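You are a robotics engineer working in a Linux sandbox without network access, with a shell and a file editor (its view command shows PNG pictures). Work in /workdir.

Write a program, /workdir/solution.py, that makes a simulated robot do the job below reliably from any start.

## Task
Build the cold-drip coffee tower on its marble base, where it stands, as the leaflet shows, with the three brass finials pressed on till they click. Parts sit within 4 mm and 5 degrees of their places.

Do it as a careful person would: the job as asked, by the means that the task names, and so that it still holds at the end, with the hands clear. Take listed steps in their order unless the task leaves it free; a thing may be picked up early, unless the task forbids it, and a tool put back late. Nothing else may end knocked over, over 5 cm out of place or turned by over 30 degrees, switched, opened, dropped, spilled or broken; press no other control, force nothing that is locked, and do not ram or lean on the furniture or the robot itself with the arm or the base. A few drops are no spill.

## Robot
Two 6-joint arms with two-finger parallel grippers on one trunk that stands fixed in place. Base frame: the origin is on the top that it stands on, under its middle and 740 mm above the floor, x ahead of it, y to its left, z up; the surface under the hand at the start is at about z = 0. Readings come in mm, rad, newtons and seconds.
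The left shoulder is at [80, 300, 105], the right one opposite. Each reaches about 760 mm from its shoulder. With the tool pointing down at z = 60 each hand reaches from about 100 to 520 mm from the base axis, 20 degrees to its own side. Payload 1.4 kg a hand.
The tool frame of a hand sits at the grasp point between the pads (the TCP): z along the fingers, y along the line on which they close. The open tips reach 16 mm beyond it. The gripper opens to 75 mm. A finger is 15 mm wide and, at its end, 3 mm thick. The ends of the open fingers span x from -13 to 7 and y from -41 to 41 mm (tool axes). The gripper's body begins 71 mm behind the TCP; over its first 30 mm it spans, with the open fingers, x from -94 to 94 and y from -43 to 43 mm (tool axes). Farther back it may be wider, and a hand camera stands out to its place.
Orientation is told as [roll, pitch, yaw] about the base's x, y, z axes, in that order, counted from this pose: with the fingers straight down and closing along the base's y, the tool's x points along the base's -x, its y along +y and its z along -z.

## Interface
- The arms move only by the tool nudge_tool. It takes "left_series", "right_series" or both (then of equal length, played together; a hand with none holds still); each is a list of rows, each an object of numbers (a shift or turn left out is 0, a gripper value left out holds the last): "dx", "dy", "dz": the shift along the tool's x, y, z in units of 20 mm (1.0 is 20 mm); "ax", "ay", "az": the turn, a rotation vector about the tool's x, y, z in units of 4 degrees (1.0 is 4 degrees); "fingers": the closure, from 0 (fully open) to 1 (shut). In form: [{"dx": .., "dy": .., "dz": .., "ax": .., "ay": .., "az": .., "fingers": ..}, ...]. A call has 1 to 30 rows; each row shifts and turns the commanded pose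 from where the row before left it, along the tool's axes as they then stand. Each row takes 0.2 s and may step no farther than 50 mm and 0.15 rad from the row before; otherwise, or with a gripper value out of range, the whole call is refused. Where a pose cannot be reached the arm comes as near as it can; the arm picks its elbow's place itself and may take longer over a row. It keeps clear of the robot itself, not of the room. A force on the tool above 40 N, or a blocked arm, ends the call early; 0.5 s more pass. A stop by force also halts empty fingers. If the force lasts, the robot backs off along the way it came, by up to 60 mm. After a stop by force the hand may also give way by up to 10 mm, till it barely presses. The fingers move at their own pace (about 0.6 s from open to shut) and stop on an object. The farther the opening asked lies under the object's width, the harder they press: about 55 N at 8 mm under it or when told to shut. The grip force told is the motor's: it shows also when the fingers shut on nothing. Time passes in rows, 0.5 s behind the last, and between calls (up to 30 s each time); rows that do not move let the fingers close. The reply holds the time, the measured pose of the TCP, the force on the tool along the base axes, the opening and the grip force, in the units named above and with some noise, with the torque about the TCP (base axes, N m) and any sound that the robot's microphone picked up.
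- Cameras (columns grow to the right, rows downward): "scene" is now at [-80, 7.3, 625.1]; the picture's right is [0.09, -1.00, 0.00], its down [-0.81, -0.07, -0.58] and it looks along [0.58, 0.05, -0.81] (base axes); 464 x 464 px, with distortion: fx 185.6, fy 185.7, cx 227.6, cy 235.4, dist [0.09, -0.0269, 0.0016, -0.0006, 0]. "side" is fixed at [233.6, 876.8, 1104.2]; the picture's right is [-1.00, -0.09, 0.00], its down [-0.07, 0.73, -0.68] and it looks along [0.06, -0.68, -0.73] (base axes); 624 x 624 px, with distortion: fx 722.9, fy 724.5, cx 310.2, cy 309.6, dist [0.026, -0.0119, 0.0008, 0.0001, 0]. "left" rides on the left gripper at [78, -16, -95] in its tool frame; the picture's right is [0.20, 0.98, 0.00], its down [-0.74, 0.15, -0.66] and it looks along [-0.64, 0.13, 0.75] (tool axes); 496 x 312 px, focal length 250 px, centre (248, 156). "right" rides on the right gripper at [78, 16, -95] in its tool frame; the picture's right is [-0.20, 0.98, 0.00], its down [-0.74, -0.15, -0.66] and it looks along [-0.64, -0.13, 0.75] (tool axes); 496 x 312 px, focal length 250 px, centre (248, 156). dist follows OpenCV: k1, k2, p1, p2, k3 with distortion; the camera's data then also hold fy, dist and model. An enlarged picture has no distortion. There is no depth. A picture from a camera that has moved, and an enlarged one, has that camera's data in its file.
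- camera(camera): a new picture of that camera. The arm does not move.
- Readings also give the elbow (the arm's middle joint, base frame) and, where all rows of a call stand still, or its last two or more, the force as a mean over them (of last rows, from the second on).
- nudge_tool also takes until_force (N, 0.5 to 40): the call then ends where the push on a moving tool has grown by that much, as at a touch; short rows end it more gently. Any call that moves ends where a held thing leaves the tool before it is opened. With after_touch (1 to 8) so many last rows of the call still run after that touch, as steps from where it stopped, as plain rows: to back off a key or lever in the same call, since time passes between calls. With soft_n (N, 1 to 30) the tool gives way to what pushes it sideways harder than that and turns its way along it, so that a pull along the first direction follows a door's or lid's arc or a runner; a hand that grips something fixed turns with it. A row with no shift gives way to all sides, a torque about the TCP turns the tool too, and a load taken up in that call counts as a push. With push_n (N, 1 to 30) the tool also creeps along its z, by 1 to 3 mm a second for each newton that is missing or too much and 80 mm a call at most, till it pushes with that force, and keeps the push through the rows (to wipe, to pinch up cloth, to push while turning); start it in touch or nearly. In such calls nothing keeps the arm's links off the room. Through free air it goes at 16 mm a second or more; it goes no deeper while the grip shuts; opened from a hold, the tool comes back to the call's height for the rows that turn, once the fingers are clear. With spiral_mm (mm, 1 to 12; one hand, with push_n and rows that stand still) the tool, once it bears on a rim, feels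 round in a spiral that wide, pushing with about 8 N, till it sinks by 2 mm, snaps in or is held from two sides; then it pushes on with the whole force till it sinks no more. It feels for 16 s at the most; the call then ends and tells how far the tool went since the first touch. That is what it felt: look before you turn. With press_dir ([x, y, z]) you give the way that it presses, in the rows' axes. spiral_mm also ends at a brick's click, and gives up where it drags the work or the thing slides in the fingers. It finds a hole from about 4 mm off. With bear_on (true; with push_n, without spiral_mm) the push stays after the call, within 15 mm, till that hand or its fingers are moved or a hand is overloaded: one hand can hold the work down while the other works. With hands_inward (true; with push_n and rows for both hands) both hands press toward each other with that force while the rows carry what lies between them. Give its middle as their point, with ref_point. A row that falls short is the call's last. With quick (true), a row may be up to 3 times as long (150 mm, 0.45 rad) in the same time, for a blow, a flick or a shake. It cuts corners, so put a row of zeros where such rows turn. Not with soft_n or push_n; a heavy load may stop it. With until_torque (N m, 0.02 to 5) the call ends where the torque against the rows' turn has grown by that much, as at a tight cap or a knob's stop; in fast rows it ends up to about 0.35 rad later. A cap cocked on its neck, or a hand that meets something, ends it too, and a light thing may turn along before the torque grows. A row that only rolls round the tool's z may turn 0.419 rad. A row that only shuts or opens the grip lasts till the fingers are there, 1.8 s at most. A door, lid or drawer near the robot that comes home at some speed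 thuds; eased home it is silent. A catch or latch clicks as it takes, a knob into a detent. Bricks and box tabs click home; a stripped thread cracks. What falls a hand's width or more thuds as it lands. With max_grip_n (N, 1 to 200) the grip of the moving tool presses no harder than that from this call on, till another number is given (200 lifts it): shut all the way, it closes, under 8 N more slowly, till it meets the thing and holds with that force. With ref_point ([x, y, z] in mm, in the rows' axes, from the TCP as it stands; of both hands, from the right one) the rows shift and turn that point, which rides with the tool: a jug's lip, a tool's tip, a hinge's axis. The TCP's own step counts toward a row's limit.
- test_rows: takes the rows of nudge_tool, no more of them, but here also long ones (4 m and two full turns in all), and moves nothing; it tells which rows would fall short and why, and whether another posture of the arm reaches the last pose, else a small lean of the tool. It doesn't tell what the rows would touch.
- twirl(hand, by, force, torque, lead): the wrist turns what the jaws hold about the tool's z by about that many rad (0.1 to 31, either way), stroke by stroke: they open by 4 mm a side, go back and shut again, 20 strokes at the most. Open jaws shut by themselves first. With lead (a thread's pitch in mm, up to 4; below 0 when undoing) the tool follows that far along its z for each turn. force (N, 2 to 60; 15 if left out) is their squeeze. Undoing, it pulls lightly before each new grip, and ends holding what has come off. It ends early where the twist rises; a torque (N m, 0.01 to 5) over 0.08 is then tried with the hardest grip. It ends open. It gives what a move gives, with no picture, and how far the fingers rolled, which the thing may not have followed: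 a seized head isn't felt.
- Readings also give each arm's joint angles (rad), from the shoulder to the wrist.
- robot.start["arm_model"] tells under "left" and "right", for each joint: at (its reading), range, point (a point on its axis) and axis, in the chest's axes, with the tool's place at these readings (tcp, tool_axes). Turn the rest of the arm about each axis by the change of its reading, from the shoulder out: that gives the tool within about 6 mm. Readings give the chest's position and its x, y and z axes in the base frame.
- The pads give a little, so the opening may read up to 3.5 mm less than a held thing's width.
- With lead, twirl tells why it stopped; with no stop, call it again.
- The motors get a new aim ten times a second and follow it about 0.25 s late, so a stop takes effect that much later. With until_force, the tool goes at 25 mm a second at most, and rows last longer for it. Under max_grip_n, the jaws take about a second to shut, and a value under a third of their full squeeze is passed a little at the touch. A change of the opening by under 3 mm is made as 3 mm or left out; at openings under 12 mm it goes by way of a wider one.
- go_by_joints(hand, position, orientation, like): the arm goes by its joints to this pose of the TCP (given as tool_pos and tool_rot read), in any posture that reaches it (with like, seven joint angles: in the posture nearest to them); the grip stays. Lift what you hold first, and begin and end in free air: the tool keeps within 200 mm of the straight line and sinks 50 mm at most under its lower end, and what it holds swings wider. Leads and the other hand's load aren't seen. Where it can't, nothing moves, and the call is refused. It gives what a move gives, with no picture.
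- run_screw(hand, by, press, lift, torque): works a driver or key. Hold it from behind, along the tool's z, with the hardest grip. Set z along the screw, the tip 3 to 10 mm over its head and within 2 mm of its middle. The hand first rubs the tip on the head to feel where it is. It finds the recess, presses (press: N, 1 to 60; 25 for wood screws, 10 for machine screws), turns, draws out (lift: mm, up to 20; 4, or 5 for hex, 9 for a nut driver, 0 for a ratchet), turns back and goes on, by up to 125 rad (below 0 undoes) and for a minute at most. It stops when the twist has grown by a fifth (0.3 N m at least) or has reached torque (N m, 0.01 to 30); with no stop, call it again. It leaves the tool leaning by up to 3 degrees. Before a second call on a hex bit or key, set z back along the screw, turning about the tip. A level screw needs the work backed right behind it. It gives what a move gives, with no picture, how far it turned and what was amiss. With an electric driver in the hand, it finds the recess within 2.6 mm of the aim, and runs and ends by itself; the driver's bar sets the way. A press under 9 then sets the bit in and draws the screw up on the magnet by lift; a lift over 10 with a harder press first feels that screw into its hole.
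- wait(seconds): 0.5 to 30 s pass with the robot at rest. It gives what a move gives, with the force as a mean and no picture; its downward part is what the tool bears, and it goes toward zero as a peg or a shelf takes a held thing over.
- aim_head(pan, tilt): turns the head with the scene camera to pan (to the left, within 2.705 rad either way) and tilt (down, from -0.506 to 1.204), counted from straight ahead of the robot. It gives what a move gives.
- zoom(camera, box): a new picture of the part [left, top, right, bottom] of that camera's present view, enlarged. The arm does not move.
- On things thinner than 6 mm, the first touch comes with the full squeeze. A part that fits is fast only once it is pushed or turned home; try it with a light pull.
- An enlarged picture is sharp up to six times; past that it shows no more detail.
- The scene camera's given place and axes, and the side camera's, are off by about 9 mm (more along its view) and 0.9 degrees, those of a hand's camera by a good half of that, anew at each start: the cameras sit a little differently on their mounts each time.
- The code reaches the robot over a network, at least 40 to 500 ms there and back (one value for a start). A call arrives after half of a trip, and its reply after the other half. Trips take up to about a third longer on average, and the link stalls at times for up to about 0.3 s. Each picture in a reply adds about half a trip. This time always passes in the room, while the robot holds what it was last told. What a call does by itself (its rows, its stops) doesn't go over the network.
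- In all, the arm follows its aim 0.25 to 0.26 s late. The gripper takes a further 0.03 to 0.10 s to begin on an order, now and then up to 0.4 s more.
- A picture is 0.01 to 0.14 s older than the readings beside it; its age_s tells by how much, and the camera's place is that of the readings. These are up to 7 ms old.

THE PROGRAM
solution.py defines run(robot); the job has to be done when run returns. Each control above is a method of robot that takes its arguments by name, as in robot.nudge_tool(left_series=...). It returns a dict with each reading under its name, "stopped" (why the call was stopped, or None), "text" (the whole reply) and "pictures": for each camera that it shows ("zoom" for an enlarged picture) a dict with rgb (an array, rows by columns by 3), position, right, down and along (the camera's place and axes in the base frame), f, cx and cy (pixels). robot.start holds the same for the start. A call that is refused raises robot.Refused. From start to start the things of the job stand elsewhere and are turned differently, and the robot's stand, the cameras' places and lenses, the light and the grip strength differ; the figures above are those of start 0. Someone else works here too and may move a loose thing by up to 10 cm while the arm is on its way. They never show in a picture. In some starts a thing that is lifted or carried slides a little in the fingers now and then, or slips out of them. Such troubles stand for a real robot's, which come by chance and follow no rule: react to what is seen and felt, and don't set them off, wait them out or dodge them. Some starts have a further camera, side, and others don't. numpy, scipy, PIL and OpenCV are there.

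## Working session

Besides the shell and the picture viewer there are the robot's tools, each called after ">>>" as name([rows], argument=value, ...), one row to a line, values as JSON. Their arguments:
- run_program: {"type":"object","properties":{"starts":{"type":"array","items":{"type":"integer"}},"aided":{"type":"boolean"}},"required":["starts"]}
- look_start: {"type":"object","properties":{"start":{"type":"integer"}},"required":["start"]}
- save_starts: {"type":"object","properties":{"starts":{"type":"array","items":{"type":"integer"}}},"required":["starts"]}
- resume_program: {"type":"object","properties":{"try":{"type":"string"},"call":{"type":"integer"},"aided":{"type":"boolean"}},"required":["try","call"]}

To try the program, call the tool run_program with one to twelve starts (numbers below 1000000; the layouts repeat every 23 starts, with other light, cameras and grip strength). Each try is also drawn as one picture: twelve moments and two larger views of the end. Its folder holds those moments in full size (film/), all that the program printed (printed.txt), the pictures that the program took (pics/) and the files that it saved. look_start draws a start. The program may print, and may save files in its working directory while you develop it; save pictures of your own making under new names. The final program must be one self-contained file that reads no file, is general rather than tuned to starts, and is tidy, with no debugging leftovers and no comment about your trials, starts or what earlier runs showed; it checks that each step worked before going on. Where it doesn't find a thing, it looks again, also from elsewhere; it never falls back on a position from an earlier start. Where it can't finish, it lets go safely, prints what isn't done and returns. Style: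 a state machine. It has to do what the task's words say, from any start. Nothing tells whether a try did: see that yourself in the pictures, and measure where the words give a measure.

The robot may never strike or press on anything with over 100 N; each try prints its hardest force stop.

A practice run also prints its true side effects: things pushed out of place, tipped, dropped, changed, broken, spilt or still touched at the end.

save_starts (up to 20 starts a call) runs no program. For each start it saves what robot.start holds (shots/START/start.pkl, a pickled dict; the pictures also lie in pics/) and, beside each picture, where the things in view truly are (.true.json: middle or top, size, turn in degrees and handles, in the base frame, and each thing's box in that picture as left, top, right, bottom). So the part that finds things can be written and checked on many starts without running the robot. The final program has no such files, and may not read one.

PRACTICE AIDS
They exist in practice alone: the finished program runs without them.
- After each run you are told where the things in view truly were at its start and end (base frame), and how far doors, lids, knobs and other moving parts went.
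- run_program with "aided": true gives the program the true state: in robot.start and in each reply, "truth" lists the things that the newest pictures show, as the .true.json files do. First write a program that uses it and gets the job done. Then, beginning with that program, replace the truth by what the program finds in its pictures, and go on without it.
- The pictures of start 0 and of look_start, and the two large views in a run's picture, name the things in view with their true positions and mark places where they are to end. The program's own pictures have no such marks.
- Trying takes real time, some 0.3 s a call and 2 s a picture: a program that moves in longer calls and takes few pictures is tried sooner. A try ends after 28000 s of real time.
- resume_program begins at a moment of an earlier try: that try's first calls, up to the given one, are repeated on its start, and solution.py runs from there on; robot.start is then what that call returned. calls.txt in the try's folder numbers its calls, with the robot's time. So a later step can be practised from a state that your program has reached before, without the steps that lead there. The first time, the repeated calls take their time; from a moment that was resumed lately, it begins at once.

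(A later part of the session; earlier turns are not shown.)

```bash
cd /workdir && cat src/a_geometry.py src/b_shapes.py
```

```text
"""Builds the cold-drip coffee tower on its marble base.

Every part is a solid of revolution, so one edge model serves to find it, to measure it and to keep clear of it.
A Kalman filter holds the places of the parts together with the errors of the arms and of their cameras; each
picture of the hand cameras corrects it. A state machine (class Job) takes the leaflet's steps one by one.
Lengths are in mm, angles in rad, forces in N; poses are 4 x 4 matrices in the base frame.
"""
import math
from copy import copy
from dataclasses import dataclass, field, replace
from enum import Enum, auto

import cv2
import numpy as np
from scipy.linalg import block_diag
from scipy.sparse.csgraph import dijkstra
from scipy.spatial.transform import Rotation

# ---------------------------------------------------------------------------------------------------- geometry

DEG = math.pi / 180
UP = np.array([0.0, 0.0, 1.0])
LEVEL = np.eye(3)
CHANCE = np.random.default_rng(0)
DOWNWARD = np.diag([-1.0, 1.0, -1.0])


def norm(v):
    return np.linalg.norm(v, axis=-1)


def unit(v):
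    v = np.asarray(v, float)
    return v / np.maximum(norm(v), 1e-12)[..., None]


def angle_between(a, b):
    return np.arccos(np.clip(np.sum(unit(a) * unit(b), -1), -1, 1))


def grid(*axes):
    """All combinations of the given values, as one flat array for each axis."""
    return [a.ravel() for a in np.meshgrid(*axes, indexing='ij')]


def turn(axis, angle):
    """Rotation matrices about the x, y or z axis (0, 1, 2)."""
    angle = np.asarray(angle, float)
    R = np.zeros(angle.shape + (3, 3))
    i, j = (axis + 1) % 3, (axis + 2) % 3
    R[..., axis, axis] = 1
    R[..., i, i] = R[..., j, j] = np.cos(angle)
    R[..., j, i] = np.sin(angle)
    R[..., i, j] = -np.sin(angle)
    return R


def rotation(vector):
    return Rotation.from_rotvec(np.array(vector, float)).as_matrix()


def alignment(a, b):
    """The smallest rotation that takes the direction a to the direction b."""
    return rotation(unit(np.cross(a, b) + [1e-9, 0, 0]) * angle_between(a, b)[..., None])


def pose(position=(0, 0, 0), R=LEVEL):
    position = np.asarray(position, float)
    T = np.zeros(np.broadcast_shapes(position.shape[:-1], R.shape[:-2]) + (4, 4))
    T[..., :3, :3], T[..., :3, 3], T[..., 3, 3] = R, position, 1
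    return T


def inverse(T):
    R = T[..., :3, :3].swapaxes(-1, -2)
    return pose(-(R @ T[..., :3, 3:])[..., 0], R)


def apply(T, points):
    return points @ T[..., :3, :3].swapaxes(-1, -2) + T[..., None, :3, 3]


def along(T, height):
    """The point at this height on the z axis of a pose."""
    return T[..., :3, 3] + height * T[..., :3, 2]


def shifted(T, shift):
    return pose(T[..., :3, 3] + shift, T[..., :3, :3])


def twist(T, x):
    """A pose shifted by x[:3] and turned by x[3:] about its own origin."""
    return pose(T[..., :3, 3] + x[..., :3], rotation(x[..., 3:6]) @ T[..., :3, :3])


def between(A, B):
    """The twist that takes the pose A to the pose B."""
    turned = Rotation.from_matrix(B[..., :3, :3] @ A[..., :3, :3].swapaxes(-1, -2)).as_rotvec()
    return np.concatenate([B[..., :3, 3] - A[..., :3, 3], turned], -1)


def motion(points, origin):
    """How points move with a twist about the origin: n x 3 x 6."""
    arm = np.cross(LEVEL, (points - origin)[:, None, :]).swapaxes(1, 2)
    return np.concatenate([np.broadcast_to(LEVEL, arm.shape), arm], 2)


def transfer(origin, point):
    """The matrix that restates a twist about the origin as a twist about the point."""
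    return np.vstack([motion(point[None], origin)[0], np.eye(6)[3:]])


def spread(shift, tilt, rise=None, spin=None):
    """The covariance of a twist; rise and spin are its parts along and about z."""
    rise = shift if rise is None else rise
    spin = tilt if spin is None else spin
    return np.diag(np.square([shift, shift, rise, tilt, tilt, spin]))


# ------------------------------------------------------------------------------------------------------ shapes

class Lathe:
    """A solid of revolution. Its profile (radius, height) runs from the foot outward, up and back in.

    marks are corners of the profile that show as a line though they are blunt, faint ones show no line;
    a clear solid hides nothing.
    """

    def __init__(self, profile, at=(0, 0), marks=(), faint=(), clear=False):
        self.profile = p = np.array(profile, float)
        self.at, self.marks, self.faint, self.clear = np.array([*at, 0.0]), marks, faint, clear
        steps = np.diff(p, axis=0)
        self.length = norm(steps)
        self.normal = n = steps[:, ::-1] * [1, -1] / self.length[:, None]
        mitre = (n[:-1] + n[1:]) / np.maximum(1 + np.sum(n[:-1] * n[1:], 1), 0.5)[:, None]
        self.core = p - 0.25 * np.vstack([n[:1], mitre, n[-1:]])
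        self.core[p[:, 0] == 0, 0] = 0
        self.centre = self.at + UP * (p[:, 1].min() + p[:, 1].max()) / 2
        self.reach = math.hypot(p[:, 0].max(), np.ptp(p[:, 1]) / 2)

    def edges(self, eye, pitch):
        """Points on the lines that show from the eye, pitch rad apart; rows hold a point and its tangent."""
        gap = pitch * max(norm(eye - self.centre), 60)
        rows = [self.flanks(eye - self.at, i, gap) for i in range(len(self.length))]
        rows += [self.circle(eye - self.at, i, gap) for i in range(1, len(self.length))]
        return np.vstack(rows) + np.r_[self.at, 0, 0, 0]

    def flanks(self, eye, i, gap):
        (r0, z0), (r1, z1), (outward, upward) = self.profile[i], self.profile[i + 1], self.normal[i]
        count = round(self.length[i] / gap)
        grazing = (outward * r0 + upward * (z0 - eye[2])) / (outward * norm(eye[:2]) + 1e-9)
        if outward < 0.05 or abs(grazing) >= 1 or not count:
            return np.zeros((0, 6))
        side, s = grid([1, -1], (np.arange(count) + 0.5) / count)
        a = math.atan2(eye[1], eye[0]) + side * math.acos(grazing)
        radial = np.c_[np.cos(a), np.sin(a), 0 * a]
        run = (r1 - r0) * radial + (z1 - z0) * UP
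        return np.c_[r0 * radial + z0 * UP + s[:, None] * run, unit(run)]

    def circle(self, eye, i, gap):
        (r, z), before, after = self.profile[i], self.normal[i - 1], self.normal[i]
        if r == 0 or i in self.faint:
            return np.zeros((0, 6))
        count = max(8, int(2 * math.pi * r / gap))
        a = (np.arange(count) + 0.5) * 2 * math.pi / count
        facing = [n[0] * (norm(eye[:2]) * np.cos(a) - r) + n[1] * (eye[2] - z) > 0 for n in (before, after)]
        convex = before[0] * after[1] - before[1] * after[0] > 1e-3
        sharp = before @ after < 0.55 or i in self.marks
        shows = (facing[0] != facing[1]) & convex | (facing[0] & facing[1] | self.clear) & sharp
        a = a[shows] + math.atan2(eye[1], eye[0])
        return np.c_[r * np.cos(a), r * np.sin(a), 0 * a + z, -np.sin(a), np.cos(a), 0 * a]

    def hides(self, eye, points):
        """Which of the points lie behind the solid."""
        rays, centre = points - eye, self.centre - eye
        nearest = np.clip(rays @ centre / np.sum(rays * rays, 1), 0, 1)
        hidden = norm(rays * nearest[:, None] - centre) < self.reach
        if self.clear or not hidden.any():
            return np.zeros(len(points), bool)
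        (ex, ey, ez), (dx, dy, dz) = eye - self.at, rays[hidden].T[:, :, None]
        (r0, z0), (widen, rise) = self.core[:-1].T, np.diff(self.core, axis=0).T
        with np.errstate(invalid='ignore', divide='ignore'):
            r, dr = r0 + widen / rise * (ez - z0), widen / rise * dz
            a, b, c = dx * dx + dy * dy - dr * dr, ex * dx + ey * dy - r * dr, ex * ex + ey * ey - r * r
            t = (np.multiply.outer([1, -1], np.sqrt(b * b - a * c)) - b) / a
            cone = ((t > 0) & (t < 1) & (np.abs((ez + t * dz - z0) / rise - 0.5) <= 0.5)).any(0)
            t = (z0 + rise / 2 - ez) / dz
            disc = (t > 0) & (t < 1) & (np.abs((np.hypot(ex + t * dx, ey + t * dy) - r0) / widen - 0.5) <= 0.5)
        hidden[hidden] = np.where(np.abs(rise) < 0.3, disc, cone).any(1)
        return hidden


class Wire:
    """A chain of straight edges."""

    def __init__(self, corners):
        self.corners = np.array(corners, float)

    def edges(self, eye, pitch):
        rows = []
        for a, b in zip(self.corners[:-1], self.corners[1:]):
            count = max(1, int(norm(b - a) / (pitch * norm((a + b) / 2 - eye))))
            s = (np.arange(count) + 0.5) / count
            rows.append(np.c_[a + s[:, None] * (b - a), np.tile(unit(b - a), (count, 1))])
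        return np.vstack(rows)

    @staticmethod
    def hides(eye, points):
        return np.zeros(len(points), bool)


class Slab(Wire):
    """A rectangular plate whose top lies at z = 0."""

    def __init__(self, near, far, half_width, thickness):
        super().__init__([(x, y * half_width, 0) for x, y in ((near, 1), (near, -1), (far, -1), (far, 1), (near, 1))])
        self.thickness = thickness

    def edges(self, eye, pitch):
        top = super().edges(eye, pitch)
        faces_eye = np.sum(np.cross(top[:, 3:], UP) * (eye - top[:, :3]), 1) > 0
        return np.vstack([top, top[faces_eye] - [0, 0, self.thickness, 0, 0, 0]])


class Placed:
    """A shape at a pose."""

    def __init__(self, shape, T):
        self.shape, self.pose, self.inverse = shape, T, inverse(T)

    def edges(self, eye, pitch):
        rows = self.shape.edges(apply(self.inverse, eye[None])[0], pitch)
        return np.c_[apply(self.pose, rows[:, :3]), rows[:, 3:] @ self.inverse[:3, :3]]

    def hides(self, eye, points):
        return self.shape.hides(apply(self.inverse, eye[None])[0], apply(self.inverse, points))


@dataclass(eq=False)
class Kind:
    """A kind of thing, in its own frame: z runs up its axis from the foot.

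    shape is what the cameras see; tubes (inner radius, outer radius, bottom, top, x, y) are the room that it takes;
    coat (material, radius, bottom, top) is a cylinder that shows its colour; spins are its distinct turns about z.
    """
    name: str
    shape: list
    tubes: list = ()
    coat: tuple = None
    spins: tuple = (0,)

    def __post_init__(self):
        self.tubes = np.array([(*tube, 0, 0)[:6] for tube in self.tubes], float).reshape(-1, 6)
        self.height = self.tubes[:, 3].max(initial=0)
        self.radius = self.tubes[:, 1].max(initial=0)

    def edges(self, eye, pitch):
        return np.vstack([piece.edges(eye, pitch) for piece in self.shape])

    def hides(self, eye, points):
        return np.any([piece.hides(eye, points) for piece in self.shape], 0)

    def spheres(self):
        """Spheres (x, y, z, radius) that trace the thing's outside."""
        rows = []
        for inner, outer, bottom, top, x, y in self.tubes:
            size = min(outer, (top - bottom) / 2, 10)
            for ring in np.arange(outer - size, inner - size, -22).clip(0):
                count = 1 + int(2 * math.pi * ring / 17)
                a, z = grid(np.arange(count) * 2 * math.pi / count,
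                            np.linspace(bottom + size, top - size, 1 + math.ceil((top - bottom - 2 * size) / 16)))
                rows.append(np.c_[x + ring * np.cos(a), y + ring * np.sin(a), z, 0 * z + size])
        return np.vstack(rows)

    def coat_points(self):
        _, radius, bottom, top = self.coat
        a = np.arange(13) * 2 * math.pi * 5 / 13
        return np.c_[radius * np.cos(a), radius * np.sin(a), np.linspace(bottom, top, 13)]

    def foot_height(self, tilt):
        """How high its foot is over the floor when it is tilted by so much."""
        corners = np.vstack([self.tubes[:, [1, 2]], self.tubes[:, [1, 3]]])
        return (np.stack([np.sin(tilt), -np.cos(tilt)], -1) @ corners.T).max(-1)

    def rests(self):
        """The tilts at which it stays standing or lying."""
        tilts = np.arange(181) * DEG
        middle = np.pad(self.foot_height(tilts) + np.cos(tilts) * self.height / 2, 1, 'reflect')
        return tilts[(middle[1:-1] < middle[:-2]) & (middle[1:-1] < middle[2:])]

    def resting(self, tilt, heading):
        """Its poses at these tilts toward these headings, with its middle over the origin and touching z = 0."""
        R = turn(2, heading) @ turn(1, tilt)
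        return pose(-self.height / 2 * R[..., 2] * [1, 1, 0] + self.foot_height(tilt)[..., None] * UP, R)


PINS = [(62 * math.cos(a), 62 * math.sin(a)) for a in (0, 120 * DEG, 240 * DEG)]
MAT_TOP = 8
BASE_TOP = 20
SHELF_TOP = 10
PIN_LENGTH = 21
STEP = 32


def post(name, shoulder, wood):
    top = shoulder + PIN_LENGTH
    profile = [(0, 0), (8.4, 0), (9.1, 0.7), (9.1, 14), (9.3, 14.2), (9.3, shoulder), (4.75, shoulder),
               (4.75, top - 1.2), (3.55, top), (0, top)]
    return Kind(name, [Lathe(profile, marks=(3,), faint=(4,))], [(0, 9.3, 0, shoulder), (0, 4.75, shoulder, top)],
                (wood, 0, 18, shoulder - 4))


def vessel(name, top, glass):
    profile = [(0, 0), (3.2, 0), (3.2, 11), (21.3, 22), (21.3, STEP), (28, STEP), (28, top), (25, top), (25, STEP + 3),
               (0, STEP + 3)]
    return Kind(name, [Lathe(profile, faint=(2, 8))], [(25, 28, STEP, top), (0, 21.3, 19, STEP + 3), (0, 6, 0, 19)],
                (glass, 17, 45, top - 8))


THIRD_TURN = tuple(np.arange(-56, 60, 8) * DEG)
HOLDERS = [(78, 255), (78, -160)]
HOLDER_TOP = 37
STANDS = [(-70, 272), (-70, -272)]
BASE = Kind('marble base',
            [Lathe([(0, 0), (85, 0), (85, 18), (83, 20), (0, 20)], marks=(2,)),
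             Lathe([(36.5, 20), (41.5, 20), (41.5, 22.5), (36.5, 22.5), (36.5, 20.01)])]
            + [Lathe([(0, 20), (4.75, 20), (4.75, 29.8), (3.55, 31), (0, 31)], at=pin) for pin in PINS],
            [(0, 85, 0, 20)] + [(0, 4.75, 20, 31, *pin) for pin in PINS], spins=THIRD_TURN)
BARE_BASE = Kind('marble base', BASE.shape[:2], BASE.tubes[:1], ('white', 55, 19, 21))
MAT = Kind('mat',
           [Slab(-146, 124, 372, MAT_TOP)]
           + [Lathe([(22.5, 0), (27, 0), (27, HOLDER_TOP), (22.5, HOLDER_TOP), (22.5, 0.01)], at=at) for at in HOLDERS],
           [(22.5, 27, 0, HOLDER_TOP, *at) for at in HOLDERS] + [(30, 55, 0, 12, *at) for at in STANDS])
CARAFE = Kind('carafe',
              [Lathe([(0, 0), (35.5, 0), (35.5, 50.5), (24.2, 69), (24.2, 92), (22, 92), (22, 89)], clear=True),
               Lathe([(24.2, 72.3), (26.3, 72.3), (26.3, 85.7), (24.2, 85.7), (24.2, 72.31)])],
              [(0, 36, 0, 54), (0, 31, 54, 64), (0, 26.3, 64, 92)], ('cork', 25, 78, 80))
LONG_POST = post('long post', 120, 'oak')
SHORT_POST = post('short post', 105, 'walnut')
SHELF = Kind('shelf',
             [Lathe([(22, 0), (76, 0), (76, 10), (22, 10), (22, 0.01)])]
             + [Lathe([(6.4, 10), (5.4, 10), (5.4, 9)], at=pin, clear=True) for pin in PINS],
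             [(22, 76, 0, 10)], ('walnut', 66, 6, 8), THIRD_TURN)
CUP = vessel('brew cup', 90, 'amber')
TANK = vessel('water tank', 109, 'blue')
FILTER = Kind('filter disc',
              [Lathe([(0, 0), (23.5, 0), (23.5, 3.5), (2.4, 3.5), (2.4, 31), (7, 31), (7, 46), (5, 48), (0, 48)])],
              [(0, 23.5, 0, 4), (0, 2.4, 4, 31), (0, 7, 31, 48)], ('white', 16, 2, 3))
SCREEN = Kind('drip screen',
              [Lathe([(0, 0), (23.5, 0), (23.5, 5), (29.5, 5), (29.5, 8), (15, 8), (15, 21), (14, 22), (11, 22),
                      (11, 8), (0, 8)], faint=(9,))],
              [(0, 23.5, 0, 5), (0, 29.5, 5, 8), (0, 15, 8, 22)], ('steel', 17, 7, 12))
LID = Kind('lid',
           [Lathe([(0, 0), (23.5, 0), (23.5, 7), (29.5, 7), (29.5, 13.5), (28, 15), (5.5, 15), (5.5, 20), (8, 20),
                   (9.5, 21.5), (9.5, 31.5), (8, 33), (0, 33)], marks=(5, 11))],
           [(0, 23.5, 0, 7), (0, 29.5, 7, 15), (0, 9.5, 15, 33)], ('walnut', 20, 10, 14))
FINIAL = Kind('finial',
              [Lathe([(0, 11), (5.25, 11), (5.25, 0), (8.7, 0), (9.5, 0.8), (9.5, 11.5), (11.05, 15.5), (10.7, 21.5),
                      (7.4, 25.3), (0, 26.5)], marks=(4, 5), faint=(1,))],
              [(0, 9.5, 0, 12), (0, 11, 12, 22), (0, 7.5, 22, 26.5)], ('brass', 4, 5, 21))
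```

```bash
cd /workdir && cat src/c_arm.py src/d_view.py src/e_world.py
```

```text
# -------------------------------------------------------------------------------------------------------- arms

SHOULDER_OUT, SHOULDER_UP, UPPER_ARM, FOREARM, FOREARM_BEND, WRIST_LINK = 20, 105, 264, 252.24, 0.2402, 74
TOOL_OFFSET = np.array([44, 0, 166.3])
JOINT_LOW = np.array([-1.9, -1.536, 0.3, -1.536, -1.536, -2.059])
JOINT_HIGH = np.array([1.9, 2.059, 3.054, 1.536, 1.536, 2.059])
JOINT_STIFFNESS = np.array([80, 80, 80, 10, 10, 10]) * 1000
FULL_OPENING = 75

FINGER_SPHERES = np.array([
    (5, 14, 2), (-5, 14, 2), (4.5, 8, 2.5), (-9, 8, 2.5), (4, 1, 3), (-5, 1, 3), (-14, 1, 3), (3, -8, 4), (-10, -8, 4),
    (-22, -8, 4), (2, -18, 6), (-14, -18, 6), (-29, -18, 6), (0, -31, 9), (-20, -31, 9), (-38, -31, 9), (-2, -46, 13),
    (-28, -46, 13), (-52, -46, 11), (-4, -61, 15), (-35, -61, 15), (-64, -61, 13), (-88, -63, 12)], float)
PALM_SPHERES = np.array([(x, y, -81, 14) for x in (-89, -68, -47, -26, -5) for y in (-32, -11, 11, 32)]
                        + [(-44, 0, z, 35) for z in (-112, -140, -170)], float)
FINGER_EDGE = np.array([(6.9, 27.2, -58), (7, 7.7, -10.5), (7, 2.95, 16), (7, 0.1, 16), (-6.1, 0.1, 16),
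                        (-48.9, 2, -34.1)])
FINGER_PLANES = np.array([(1, 0, 0, 7.7), (0, 0, 1, 17), (0, 0, -1, 71), (-0.751, 0, 0.66, 17.5),
                          (-0.34, 0, 0.94, 22), (0, -1, -0.04, -0.2), (0, 1, 0.33, 9.5)])
PALM_PLANES = np.array([(1, 0, 0, 9), (-1, 0, 0, 104), (0, 1, 0, 47), (0, -1, 0, 47), (0, 0, 1, -52), (0, 0, -1, 92)])


def chain(q):
    """Shoulder, elbow, wrist, the wrist link's frame and the tool's pose, seen from the arm's foot."""
    swivel = turn(2, q[..., 0])

    def link(length, pitch):
        return length * (np.sin(pitch)[..., None] * swivel[..., 0] + np.cos(pitch)[..., None] * UP)

    pitch = q[..., 1:4].sum(-1)
    shoulder = SHOULDER_OUT * swivel[..., 0] + SHOULDER_UP * UP
    elbow = shoulder + link(UPPER_ARM, q[..., 1])
    wrist = elbow + link(FOREARM, q[..., 1] + q[..., 2] - FOREARM_BEND)
    knuckle = pose(wrist + link(WRIST_LINK, pitch), swivel @ turn(1, pitch))
    return shoulder, elbow, wrist, knuckle, knuckle @ pose(R=turn(0, q[..., 4]) @ turn(2, q[..., 5])) @ pose(TOOL_OFFSET)


def unchain(T):
    """The joint angles for tool poses seen from the arm's foot; beyond reach the elbow is out of its range."""
    x, y, z = np.moveaxis(T[..., :3, 3] - T[..., :3, :3] @ TOOL_OFFSET, -1, 0)
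    swivel = np.arctan2(y, x)
    R = turn(2, -swivel) @ T[..., :3, :3]
    pitch = (np.arctan2(R[..., 0, 2], R[..., 2, 2]) + math.pi / 2) % (2 * math.pi) - math.pi / 2
    out = np.hypot(x, y) - SHOULDER_OUT - WRIST_LINK * np.sin(pitch)
    up = z - SHOULDER_UP - WRIST_LINK * np.cos(pitch)
    fold = np.arccos(np.clip((out ** 2 + up ** 2 - UPPER_ARM ** 2 - FOREARM ** 2) / (2 * UPPER_ARM * FOREARM), -1, 1))
    lean = np.arctan2(out, up) - np.arctan2(FOREARM * np.sin(fold), UPPER_ARM + FOREARM * np.cos(fold))
    return np.stack([swivel, lean, fold + FOREARM_BEND, pitch - lean - fold - FOREARM_BEND,
                     -np.arcsin(np.clip(R[..., 1, 2], -1, 1)), np.arctan2(R[..., 1, 0], R[..., 1, 1])], -1)


def slack(q):
    """How far joint angles keep from the nearest limit; an arm near full stretch counts as near a limit."""
    room = np.minimum(q - JOINT_LOW, JOINT_HIGH - q)
    return np.minimum(room.min(-1), 0.4 * (q[..., 2] - 0.45))


def weight_torques(q):
    """The torque (N m) of the arm's own weight about the shoulder, the elbow and the wrist's first two joints."""
    shoulder, elbow, wrist, knuckle, tool = chain(q)
    masses = [(1.2, (shoulder + elbow) / 2), (0.9, (elbow + wrist) / 2), (0.45, along(knuckle, -15)),
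              (0.9, knuckle[..., :3, 3] + 54 * tool[..., :3, 2])]
    joints = [(shoulder, 1), (elbow, 1), (wrist, 1), (knuckle[..., :3, 3], 0)]
    return np.stack([sum(np.sum(np.cross(centre - pivot, -9.81e-3 * mass * UP) * knuckle[..., :3, axis], -1)
                         for mass, centre in masses[i:]) for i, (pivot, axis) in enumerate(joints)], -1)


def inside_hull(planes, eye, points):
    """Whether the lines from the eye to the points cut the convex solid with normal . x <= offset for all planes."""
    room = planes[:, 3] - planes[:, :3] @ eye
    rate = (points - eye) @ planes[:, :3].T
    with np.errstate(divide='ignore', invalid='ignore'):
        t = room / rate
    return np.where(rate < 0, t, 0).max(1, initial=0) < np.where(rate >= 0, t, 1).min(1, initial=1)


class Arm:
    """One arm: its readings, and the errors that turn them into its true pose.

    The errors are the twist of its mount, the offsets of its joints, their give under the arm's weight and
    the play at the wrist, which changes with every move.
    """
    MOUNT, OFFSETS, GIVE, PLAY = slice(0, 6), slice(6, 12), slice(12, 16), slice(16, 22)
    USUAL_ERRORS = np.r_[0, 0, 0, 0, -0.8 * DEG, 0, np.zeros(6), np.array([0.05, 0.1, 0.2, 1]) * DEG, np.zeros(6)]
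    ERROR_SIZES = np.r_[10, 4, 3, np.array([0.4, 0.5, 0.3, 0.5, 0.5, 0.5, 3, 3, 3, 0.05, 0.1, 0.25, 0.7]) * DEG,
                        0.6, 0.6, 0.6, np.full(3, 0.18 * DEG)]

    def __init__(self, side):
        self.side = side
        sign = 1 if side == 'left' else -1
        self.foot = pose((60, 300 * sign, 0))
        self.errors = self.USUAL_ERRORS.copy()
        axes = [(0.203 * sign, 0.9792, 0), (-0.7386, 0.1532 * sign, -0.6565), (-0.6428, 0.1332 * sign, 0.7543)]
        self.camera_mount = pose((78, -16 * sign, -95), Rotation.from_matrix(np.transpose(axes)).as_matrix())
        stick = np.linspace((-10, 0, -121, 11), (62, -13 * sign, -110, 11), 5)
        self.bulk = np.vstack([PALM_SPHERES, stick, (81, -16 * sign, -105, 21)])
        self.q = self.command = None
        self.opening, self.sag = FULL_OPENING, np.zeros(6)
        self.slots = self.camera = self.fingers = self.held = self.colour_cast = None

    def read(self, reply):
        turned = Rotation.from_euler('xyz', reply[f'{self.side}_tool_rot']).as_matrix()
        self.q = unchain(inverse(self.foot) @ pose(reply[f'{self.side}_tool_pos'], turned @ DOWNWARD))
        self.opening = reply[f'{self.side}_finger_gap']
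        self.force = np.array(reply.get(f'{self.side}_mean force', reply[f'{self.side}_ft_force']), float)  #dbg

    def nominal(self, q):
        return self.foot @ chain(q)[-1]

    def bends(self, q, errors):
        give = errors[..., self.GIVE] * weight_torques(q)
        return errors[..., self.OFFSETS] + np.pad(give, [(0, 0)] * (give.ndim - 1) + [(1, 1)])

    def frames(self, q, errors=None):
        """The arm's true mount and, seen from it, its chain at these readings."""
        errors = self.errors if errors is None else errors
        return twist(self.foot, errors[..., self.MOUNT]), chain(q + self.bends(q, errors))

    def tool(self, q=None, errors=None):
        """The true pose of the tool at these readings."""
        errors = self.errors if errors is None else errors
        mount, links = self.frames(self.q if q is None else q, errors)
        return twist(mount @ links[-1] @ pose(-TOOL_OFFSET), errors[..., self.PLAY]) @ pose(TOOL_OFFSET)

    def joints(self, T):
        """The readings at which the tool truly has these poses."""
        T = twist(T @ pose(-TOOL_OFFSET), -self.errors[self.PLAY]) @ pose(TOOL_OFFSET)
        true = unchain(inverse(twist(self.foot, self.errors[self.MOUNT])) @ T)
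        return true - self.bends(true - self.errors[self.OFFSETS], self.errors)

    def lead_per_newton(self, q):
        """How far the command has to run ahead of the soft joints for the tool to push straight down with 1 N."""
        heights = self.nominal(q[..., None, :] + 1e-4 * np.eye(7, 6))[..., 2, 3]
        return (heights[..., 6:] - heights[..., :6]) / 1e-4 / JOINT_STIFFNESS

    def sensitivity(self):
        """The twist of the tool for each of the errors: 6 x 22."""
        nudges = np.diag(self.ERROR_SIZES * 1e-3)
        return between(self.tool(), self.tool(errors=self.errors + nudges)).T / (self.ERROR_SIZES * 1e-3)

    def hand_spheres(self, opening):
        """Spheres (x, y, z, radius) in the tool's frame that fill the hand and its camera."""
        x, z, radius = FINGER_SPHERES.T
        y = opening / 2 + 0.03 * (16 - z) + radius
        return np.vstack([np.c_[x, y, z, radius], np.c_[x, -y, z, radius], self.bulk])

    def link_spheres(self, q):
        """Centres and radii of spheres that fill the wrist, the forearm and, the last six, the upper arm."""
        mount, (shoulder, elbow, wrist, knuckle, _) = self.frames(q)
        s = np.linspace(0, 1, 6)[:, None]
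        links = [a[..., None, :] * (1 - s) + b[..., None, :] * s for a, b in ((wrist, elbow), (elbow, shoulder))]
        motors = apply(knuckle, np.array([(-62, 0, -14), (0, 0, -35)], float))
        return apply(mount, np.concatenate([motors] + links, -2)), np.r_[50, 42, np.full(6, 46), np.full(6, 40)]

    def hides(self, eye, points, own):
        """Which points the arm hides from the eye; own tells that the eye is the arm's own camera."""
        tool = self.tool()
        local_eye, local = apply(inverse(tool), eye[None])[0], apply(inverse(tool), points)
        hidden = inside_hull(PALM_PLANES, local_eye, local)
        for mirror in ([1, 1, 1], [1, -1, 1]):
            shift = [0, self.opening / 2, 0]
            hidden |= inside_hull(FINGER_PLANES, local_eye * mirror - shift, local * mirror - shift)
        if not own:
            centres, radii = self.link_spheres(self.q)
            centres, radii = np.vstack([centres, apply(tool, self.bulk[:, :3])]) - eye, np.r_[radii, self.bulk[:, 3]]
            rays = points - eye
            nearest = np.clip(rays @ centres.T / np.sum(rays * rays, 1)[:, None], 0, 1)
            hidden |= (norm(nearest[..., None] * rays[:, None] - centres) < radii).any(1)
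        return hidden


def finger_kind(opening):
    edge = FINGER_EDGE + [0, opening / 2, 0]
    return Kind('fingers', [Wire(edge), Wire(edge * [1, -1, 1])])


# ---------------------------------------------------------------------------------------------------- pictures

OPPONENT_COLOURS = np.array([[0.33, 0.34, 0.33], [0.7, 0, -0.7], [-0.5, 1, -0.5]], np.float32)


class View:
    """One picture of a hand camera, with the readings that go with it."""

    def __init__(self, arm, other, readings, picture):
        self.arm, self.readings, self.picture, self.pose = arm, readings, picture, arm.camera.pose
        self.own_arm, self.other_arm = copy(arm), copy(other)
        self.image = cv2.GaussianBlur(picture['rgb'].astype(np.float32), (0, 0), 0.7) @ OPPONENT_COLOURS.T
        self.size = np.array(self.image.shape[1::-1])
        self.focal, self.centre = picture['f'], np.array([picture['cx'], picture['cy']]) - 0.5
        self.grain = max(0.6, float(np.median(norm(self.image[:, 2:] - self.image[:, :-2]))) / 2)
        self.maps = {}

    @property
    def eye(self):
        return self.pose[:3, 3]

    def project(self, points):
        """Pixels and depths of points."""
        local = (points - self.eye) @ self.pose[:3, :3]
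        return self.centre + self.focal * local[..., :2] / np.maximum(local[..., 2:], 1), local[..., 2]

    def rays(self, pixels):
        return np.c_[(pixels - self.centre) / self.focal, np.ones(len(pixels))] @ self.pose[:3, :3].T

    def frames(self, points, border=3):
        pixels, depth = self.project(points)
        return (depth > 15) & (pixels > border).all(-1) & (pixels < self.size - 1 - border).all(-1)

    def flow(self, points):
        """Pixels moved for each mm that the points move: n x 2 x 3."""
        axes, (pixels, depth) = self.pose[:3, :3].T, self.project(points)
        return (self.focal * axes[:2] - (pixels - self.centre)[:, :, None] * axes[2]) / depth[:, None, None]

    def peaks(self, pixels, normals, reach):
        """The offsets and strengths of the edges that cross the lines along the normals."""
        steps = np.arange(-reach - 2, reach + 3)
        lines = pixels[:, None] + steps[:, None] * normals[:, None]
        aside = (normals[:, ::-1] * [1, -1])[:, None]
        colours = np.mean([cv2.remap(self.image, (lines + k * aside).astype(np.float32), None, cv2.INTER_LINEAR,
                                     borderMode=cv2.BORDER_REPLICATE) for k in (-2, -0.7, 0.7, 2)], 0)
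        slope = norm(colours[:, 2:] - colours[:, :-2]) / 2
        before, here, after = slope[:, :-2], slope[:, 1:-1], slope[:, 2:]
        top = (here > before) & (here >= after)
        offsets = steps[2:-2] + np.where(top, (before - after) / np.minimum(2 * (before - 2 * here + after), -1e-6), 0)
        return offsets, top * here ** 4 / (here ** 4 + (1.8 * self.grain) ** 4) * np.minimum(here / 20, 1) ** 0.4

    def edge_maps(self, blur):
        """For eight directions, how much more edge there is at each pixel than round about it, in per cent."""
        if not self.maps:
            dx, dy = (cv2.Sobel(self.image, cv2.CV_32F, k, 1 - k, scale=1 / 8) for k in (1, 0))
            slopes = [norm(math.cos(a) * dx + math.sin(a) * dy) for a in np.arange(8) * math.pi / 8]
            edges = np.array([np.maximum(slopes[k] - 1.5 * slopes[k - 4], 0) ** 2 for k in range(8)])
            self.maps[0] = np.uint8(100 * edges / (edges + (1.8 * self.grain) ** 2))
        if blur not in self.maps:
            maps = [cv2.GaussianBlur(np.float32(edge), (0, 0), blur) for edge in self.maps[0]]
            maps = [edge - cv2.blur(edge, (8 * blur + 7,) * 2) for edge in maps]
            self.maps[blur] = np.pad(np.int8(np.rint(maps)), ((0, 0), (1, 1), (1, 1)))
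        return self.maps[blur]

    def lookup(self, maps, layers, pixels):
        """Values of maps that have an empty border, which stands for all that is outside the picture."""
        x, y = np.moveaxis(np.clip(pixels + 1.5, 0, self.size + 1).astype(np.int32), -1, 0)
        return maps[layers, y, x].astype(np.float32)


def power_of_two(blur):
    return int(2 ** np.clip(round(math.log2(blur)), 0, 3))


def direction_layers(normals):
    return np.rint(np.arctan2(normals[..., 1], normals[..., 0]) * 8 / math.pi).astype(int) % 8


class Outline:
    """The edge points that a thing of this kind and pose shows in a view, and how they move with its twist."""

    def __init__(self, view, kind, T, hidden, pitch=5):
        local_eye = apply(inverse(T), view.eye[None])[0]
        rows = kind.edges(local_eye, pitch / view.focal)
        rows = rows[view.frames(apply(T, rows[:, :3]))]
        rows = rows[~kind.hides(local_eye, rows[:, :3])]
        rows = rows[~hidden(apply(T, rows[:, :3]))]
        self.view, self.points = view, apply(T, rows[:, :3])
        self.pixels, depth = view.project(self.points)
        self.scale = view.focal / depth
        flow = view.flow(self.points)
        tangents = unit(np.einsum('nij,nj->ni', flow, rows[:, 3:] @ T[:3, :3].T))
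        self.normals = tangents[:, ::-1] * [-1, 1]
        self.drift = flow @ motion(self.points, T[:3, 3])
        self.jacobian = np.einsum('ni,nij->nj', self.normals, self.drift)

    def __len__(self):
        return len(self.points)

    def doubt(self, covariance):
        """How many pixels the edges may be off."""
        return math.sqrt(np.mean(np.sum(self.jacobian @ covariance * self.jacobian, 1)))

    def search(self, covariance):
        """The twist, among those that the covariance allows, that lays the outline best on the picture's edges."""
        root, doubt = np.linalg.cholesky(covariance), self.doubt(covariance)
        some = slice(0, None, 1 + len(self) // 300)
        layers, count = direction_layers(self.normals[some]), int(np.clip(200 * doubt, 1500, 5000))
        best, width = np.zeros((1, 6)), 1.4
        while width * doubt > 1.5:
            blur = power_of_two(width * doubt / 6)
            tries = best[CHANCE.integers(len(best), size=count)] + width * CHANCE.standard_normal((count, 6))
            tries[:len(best)] = best
            pixels = self.pixels[some] + np.tensordot(tries @ root.T, self.drift[some], (1, 2))
            score = self.view.lookup(self.view.edge_maps(blur), layers, pixels).mean(1)
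            best = tries[np.argsort(np.sum(tries ** 2, 1) * 0.004 * score.max() - score)[:count // 75]]
            width *= 0.45
        return root @ best[0]

    def equations(self, peaks, step, looseness):
        """Information matrix and vector for the twist, and the edges' support, when the outline moves by step."""
        offsets, strengths = peaks
        noise = np.hypot(0.8, 0.15 * self.scale)
        near = strengths * np.exp(-0.5 * ((offsets - (self.jacobian @ step)[:, None]) / (looseness * noise)[:, None]) ** 2)
        total = near.sum(1)
        found, belief = np.sum(near * offsets, 1) / np.maximum(total, 1e-9), total / (total + 0.12)
        weighted = self.jacobian.T * (belief / noise ** 2 * min(1, 60 / len(self)))
        return weighted @ self.jacobian, weighted @ found, belief.mean()

    def peaks(self, looseness):
        return self.view.peaks(self.pixels, self.normals, int(3 * looseness * math.hypot(0.8, 0.15 * self.scale.max())) + 1)


@dataclass
class Fit:
    """The twist that lays a thing on its edges in pictures, as information about that twist."""
    step: np.ndarray
    information: np.ndarray
    evidence: np.ndarray
    support: float
    count: int


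def fit_edges(sights, kind, T, covariance, step):
    """Fits a thing's pose to its edges. sights pairs each view with a test for hidden points; None if too few show."""
    prior = np.linalg.inv(covariance)
    for looseness in (2.5, 1.6, 1, 1):
        outlines = [Outline(view, kind, twist(T, step), hidden) for view, hidden in sights]
        outlines = [outline for outline in outlines if len(outline) > 11]
        if not outlines:
            return None
        peaks, extra = [outline.peaks(looseness) for outline in outlines], np.zeros(6)
        counts = [len(outline) for outline in outlines]
        for _ in range(3):
            matrices, vectors, supports = zip(*(o.equations(p, extra, looseness) for o, p in zip(outlines, peaks)))
            information, evidence = sum(matrices), sum(vectors)
            extra = np.linalg.solve(information + prior, evidence - prior @ step)
        evidence = evidence + information @ step
        step = step + extra
    return Fit(step, information, evidence, np.average(supports, weights=counts), sum(counts))


# ------------------------------------------------------------------------------------------------- world model

class Body:
    """A thing with a pose: in the base frame, or in the tool's frame while an arm holds it.

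    sure tells that it has been seen closely enough to know which way it lies.
    """

    def __init__(self, kind, local, slots):
        self.kind, self.local, self.slots, self.holder = kind, local, slots, None
        self.sure = True

    @property
    def pose(self):
        return self.holder.tool() @ self.local if self.holder else self.local

    @property
    def middle(self):
        return along(self.pose, self.kind.height / 2)


class World:
    """A Kalman filter over the errors of both arms and the poses of all things."""
    MODEL_ERROR = spread(0.15, 0.1 * DEG)
    SCENE_ERROR = spread(1, 0.3 * DEG)
    LEAST_SUPPORT = 0.6

    def __init__(self, reply):
        self.arms, self.things, self.bodies = [Arm('left'), Arm('right')], [], []
        self.covariance = np.zeros((0, 0))
        self.base = self.mat = None
        self.readings, self.uncharted = reply, []
        for arm in self.arms:
            arm.read(reply)
            arm.slots = self.new_slots(np.diag(arm.ERROR_SIZES ** 2))
            arm.camera = self.new_body(None, arm.camera_mount, spread(7, 0.45 * DEG), holder=arm)
            arm.fingers = self.new_body(None, pose(), spread(0.01, 1e-5), holder=arm)

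    def new_slots(self, covariance):
        self.covariance = block_diag(self.covariance, covariance)
        return np.arange(len(self.covariance) - len(covariance), len(self.covariance))

    def new_body(self, kind, T, covariance, **ties):
        body = Body(kind, T, self.new_slots(covariance))
        self.bodies.append(body)
        self.put(body, T, covariance, **ties)
        return body

    def add(self, kind, T, covariance, anchor=None):
        self.things.append(self.new_body(kind, T, covariance, anchor=anchor))
        return self.things[-1]

    def put(self, body, T, covariance, holder=None, anchor=None):
        """Gives a body a new pose, known that well in its holder's frame, from its anchor or else on its own."""
        tie = np.zeros((6, len(self.covariance)))
        if anchor:
            tie = transfer(anchor.pose[:3, 3], T[:3, 3]) @ self.sensitivity(anchor)
        body.local, body.holder = T, holder
        shared = tie @ self.covariance
        self.covariance[body.slots], self.covariance[:, body.slots] = shared, shared.T
        self.covariance[np.ix_(body.slots, body.slots)] = shared @ tie.T + covariance

    def loosen(self, body, covariance):
        self.covariance[np.ix_(body.slots, body.slots)] += covariance

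    def strain(self, arm):
        """Allows for a touch, which bends the arm and may shift what it holds."""
        play = arm.slots[arm.PLAY]
        self.covariance[play, play] += (2 * arm.ERROR_SIZES[arm.PLAY]) ** 2
        if arm.held:
            self.loosen(arm.held, spread(0.5, 0.7 * DEG))

    def other(self, arm):
        return self.arms[arm is self.arms[0]]

    def read(self, reply):
        """Takes in new readings; as far as an arm has moved, its play is no longer known."""
        self.readings = reply
        for arm in self.arms:
            before = arm.q
            arm.read(reply)
            kept = math.exp(-max(norm(arm.q - before) - 0.004, 0) / 0.15)
            play = arm.slots[arm.PLAY]
            arm.errors[arm.PLAY] *= kept
            self.covariance[play] *= kept
            self.covariance[:, play] *= kept
            self.covariance[play, play] += (1 - kept ** 2) * arm.ERROR_SIZES[arm.PLAY] ** 2

    def sensitivity(self, body):
        """The twist of a body in the base frame for each of the filter's unknowns."""
        matrix = np.zeros((6, len(self.covariance)))
        matrix[:, body.slots] = np.eye(6)
        if body.holder:
            tool = body.holder.tool()
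            matrix[:, body.slots] = block_diag(tool[:3, :3], tool[:3, :3])
            matrix[:, body.holder.slots] = transfer(tool[:3, 3], body.pose[:3, 3]) @ body.holder.sensitivity()
        return matrix

    def relative(self, body, observer):
        """The same for the twist of a body as another body sees it."""
        return self.sensitivity(body) - transfer(observer.pose[:3, 3], body.pose[:3, 3]) @ self.sensitivity(observer)

    def doubt(self, body, observer):
        """How far the foot of a body may be off sideways, as another body sees it."""
        matrix = self.relative(body, observer)[:2]
        return math.sqrt(np.linalg.eigvalsh(matrix @ self.covariance @ matrix.T).max())

    def correct(self, matrix, fit, error):
        """The filter's update for a fit of matrix @ unknowns, which has this error beyond its noise."""
        damping = np.linalg.inv(np.eye(6) + fit.information @ error)
        information, shared = damping @ fit.information, self.covariance @ matrix.T
        gain = shared @ np.linalg.inv(np.eye(6) + information @ matrix @ shared)
        change = gain @ damping @ fit.evidence
        self.covariance -= gain @ information @ shared.T
        self.covariance = (self.covariance + self.covariance.T) / 2
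        for arm in self.arms:
            arm.errors += change[arm.slots]
        for body in self.bodies:
            body.local = twist(body.local, change[body.slots])

    def hidden_test(self, view, spared=()):
        """A function that tells which points the arms and the things, but for the spared ones, hide in this view."""
        hiders = [Placed(thing.kind, thing.pose) for thing in self.things if thing not in spared]

        def hidden(points):
            result = view.other_arm.hides(view.eye, points, own=False)
            if view.arm.fingers not in spared:
                result |= view.own_arm.hides(view.eye, points, own=True)
            for hider in hiders:
                result |= hider.hides(view.eye, points)
            return result
        return hidden

    def fit(self, view, kind, T, spared, covariance, least=12):
        """Searches a view for a shape near a pose and fits it there; None where less than least edge points show."""
        hidden = self.hidden_test(view, spared)
        outline = Outline(view, kind, T, hidden)
        if len(outline) < least:
            return None
        return fit_edges([(view, hidden)], kind, T, covariance, outline.search(covariance))

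    def measure(self, view, body, leeway=None):
        """Corrects the filter by a body's edges. Returns their support, or None where too little of it shows.

        If the body isn't where it should be, it is sought as far off as the covariance leeway allows.
        """
        view.pose = view.arm.camera.pose
        matrix = self.relative(body, view.arm.camera)
        covariance = matrix @ self.covariance @ matrix.T + self.MODEL_ERROR
        fit = self.fit(view, body.kind, body.pose, [body], covariance)
        if fit and leeway is not None:
            tie = matrix[:, body.slots]
            wide = self.fit(view, body.kind, body.pose, [body], covariance + tie @ leeway @ tie.T)
            if wide and wide.support > max(fit.support + 0.04, self.LEAST_SUPPORT):
                self.loosen(body, leeway)
                fit = wide
        if fit and fit.support >= self.LEAST_SUPPORT:
            self.correct(matrix, fit, self.MODEL_ERROR)
            view.pose = view.arm.camera.pose
        return fit and fit.support

    def measure_fingers(self, view):
        """Tells the camera's place on the hand from the outline of the fingers, and whether that has worked."""
        view.arm.fingers.kind = finger_kind(view.arm.opening)
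        matrix = self.relative(view.arm.fingers, view.arm.camera)
        covariance = matrix @ self.covariance @ matrix.T + self.MODEL_ERROR
        for _ in range(12):
            fit = self.fit(view, view.arm.fingers.kind, view.arm.tool(), [view.arm.fingers], covariance)
            if fit and fit.support > 0.75:
                self.correct(matrix, fit, self.MODEL_ERROR)
                return True
        return False

    def lock(self, view):
        """Corrects the arm by the whole scene; where that is farther off than expected, its errors are doubted anew."""
        arm, origin = view.arm, self.base.pose
        view.pose = arm.camera.pose
        still = [thing for thing in self.things if not thing.holder]
        scene = Kind('scene', [Placed(thing.kind, inverse(origin) @ thing.pose) for thing in still])
        matrix, anew = self.relative(self.base, arm.camera), np.diag(np.square(0.4 * arm.ERROR_SIZES))
        covariance = matrix @ self.covariance @ matrix.T + self.SCENE_ERROR
        fit = self.fit(view, scene, origin, still, covariance, 60)
        if fit and fit.support < self.LEAST_SUPPORT:
            tie = matrix[:, arm.slots]
            wide = self.fit(view, scene, origin, still, covariance + tie @ anew @ tie.T, 150)
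            if wide and wide.support > max(fit.support + 0.12, 0.55):
                self.covariance[np.ix_(arm.slots, arm.slots)] += anew
                fit = wide
                dbg('   RELOCK', wide.support, wide.step)  #dbg
        if fit and fit.support > 0.52:
            self.correct(matrix, fit, self.SCENE_ERROR)
        view.pose = arm.camera.pose
        view.locked = fit and round(fit.support, 2)  #dbg

    def observe(self, view, things, leeway=None):
        """Measures things in one view, those that fill most of it first. Returns the support for each that shows.

        leeway tells for some of them how far they may have been displaced.
        """
        self.lock(view)
        sizes = {thing: len(Outline(view, thing.kind, thing.pose, self.hidden_test(view, [thing]), 10)) for thing in things}
        order = sorted((thing for thing in things if sizes[thing] > 5), key=sizes.get, reverse=True)
        supports = {thing: self.measure(view, thing, (leeway or {}).get(thing)) for thing in order}
        return {thing: support for thing, support in supports.items() if support is not None}

    def revisit(self, views):
        """Yields earlier views with the arms as they then stood."""
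        now = self.readings
        for view in views:
            self.read(view.readings)
            yield view
            view.maps.clear()
        self.read(now)
```

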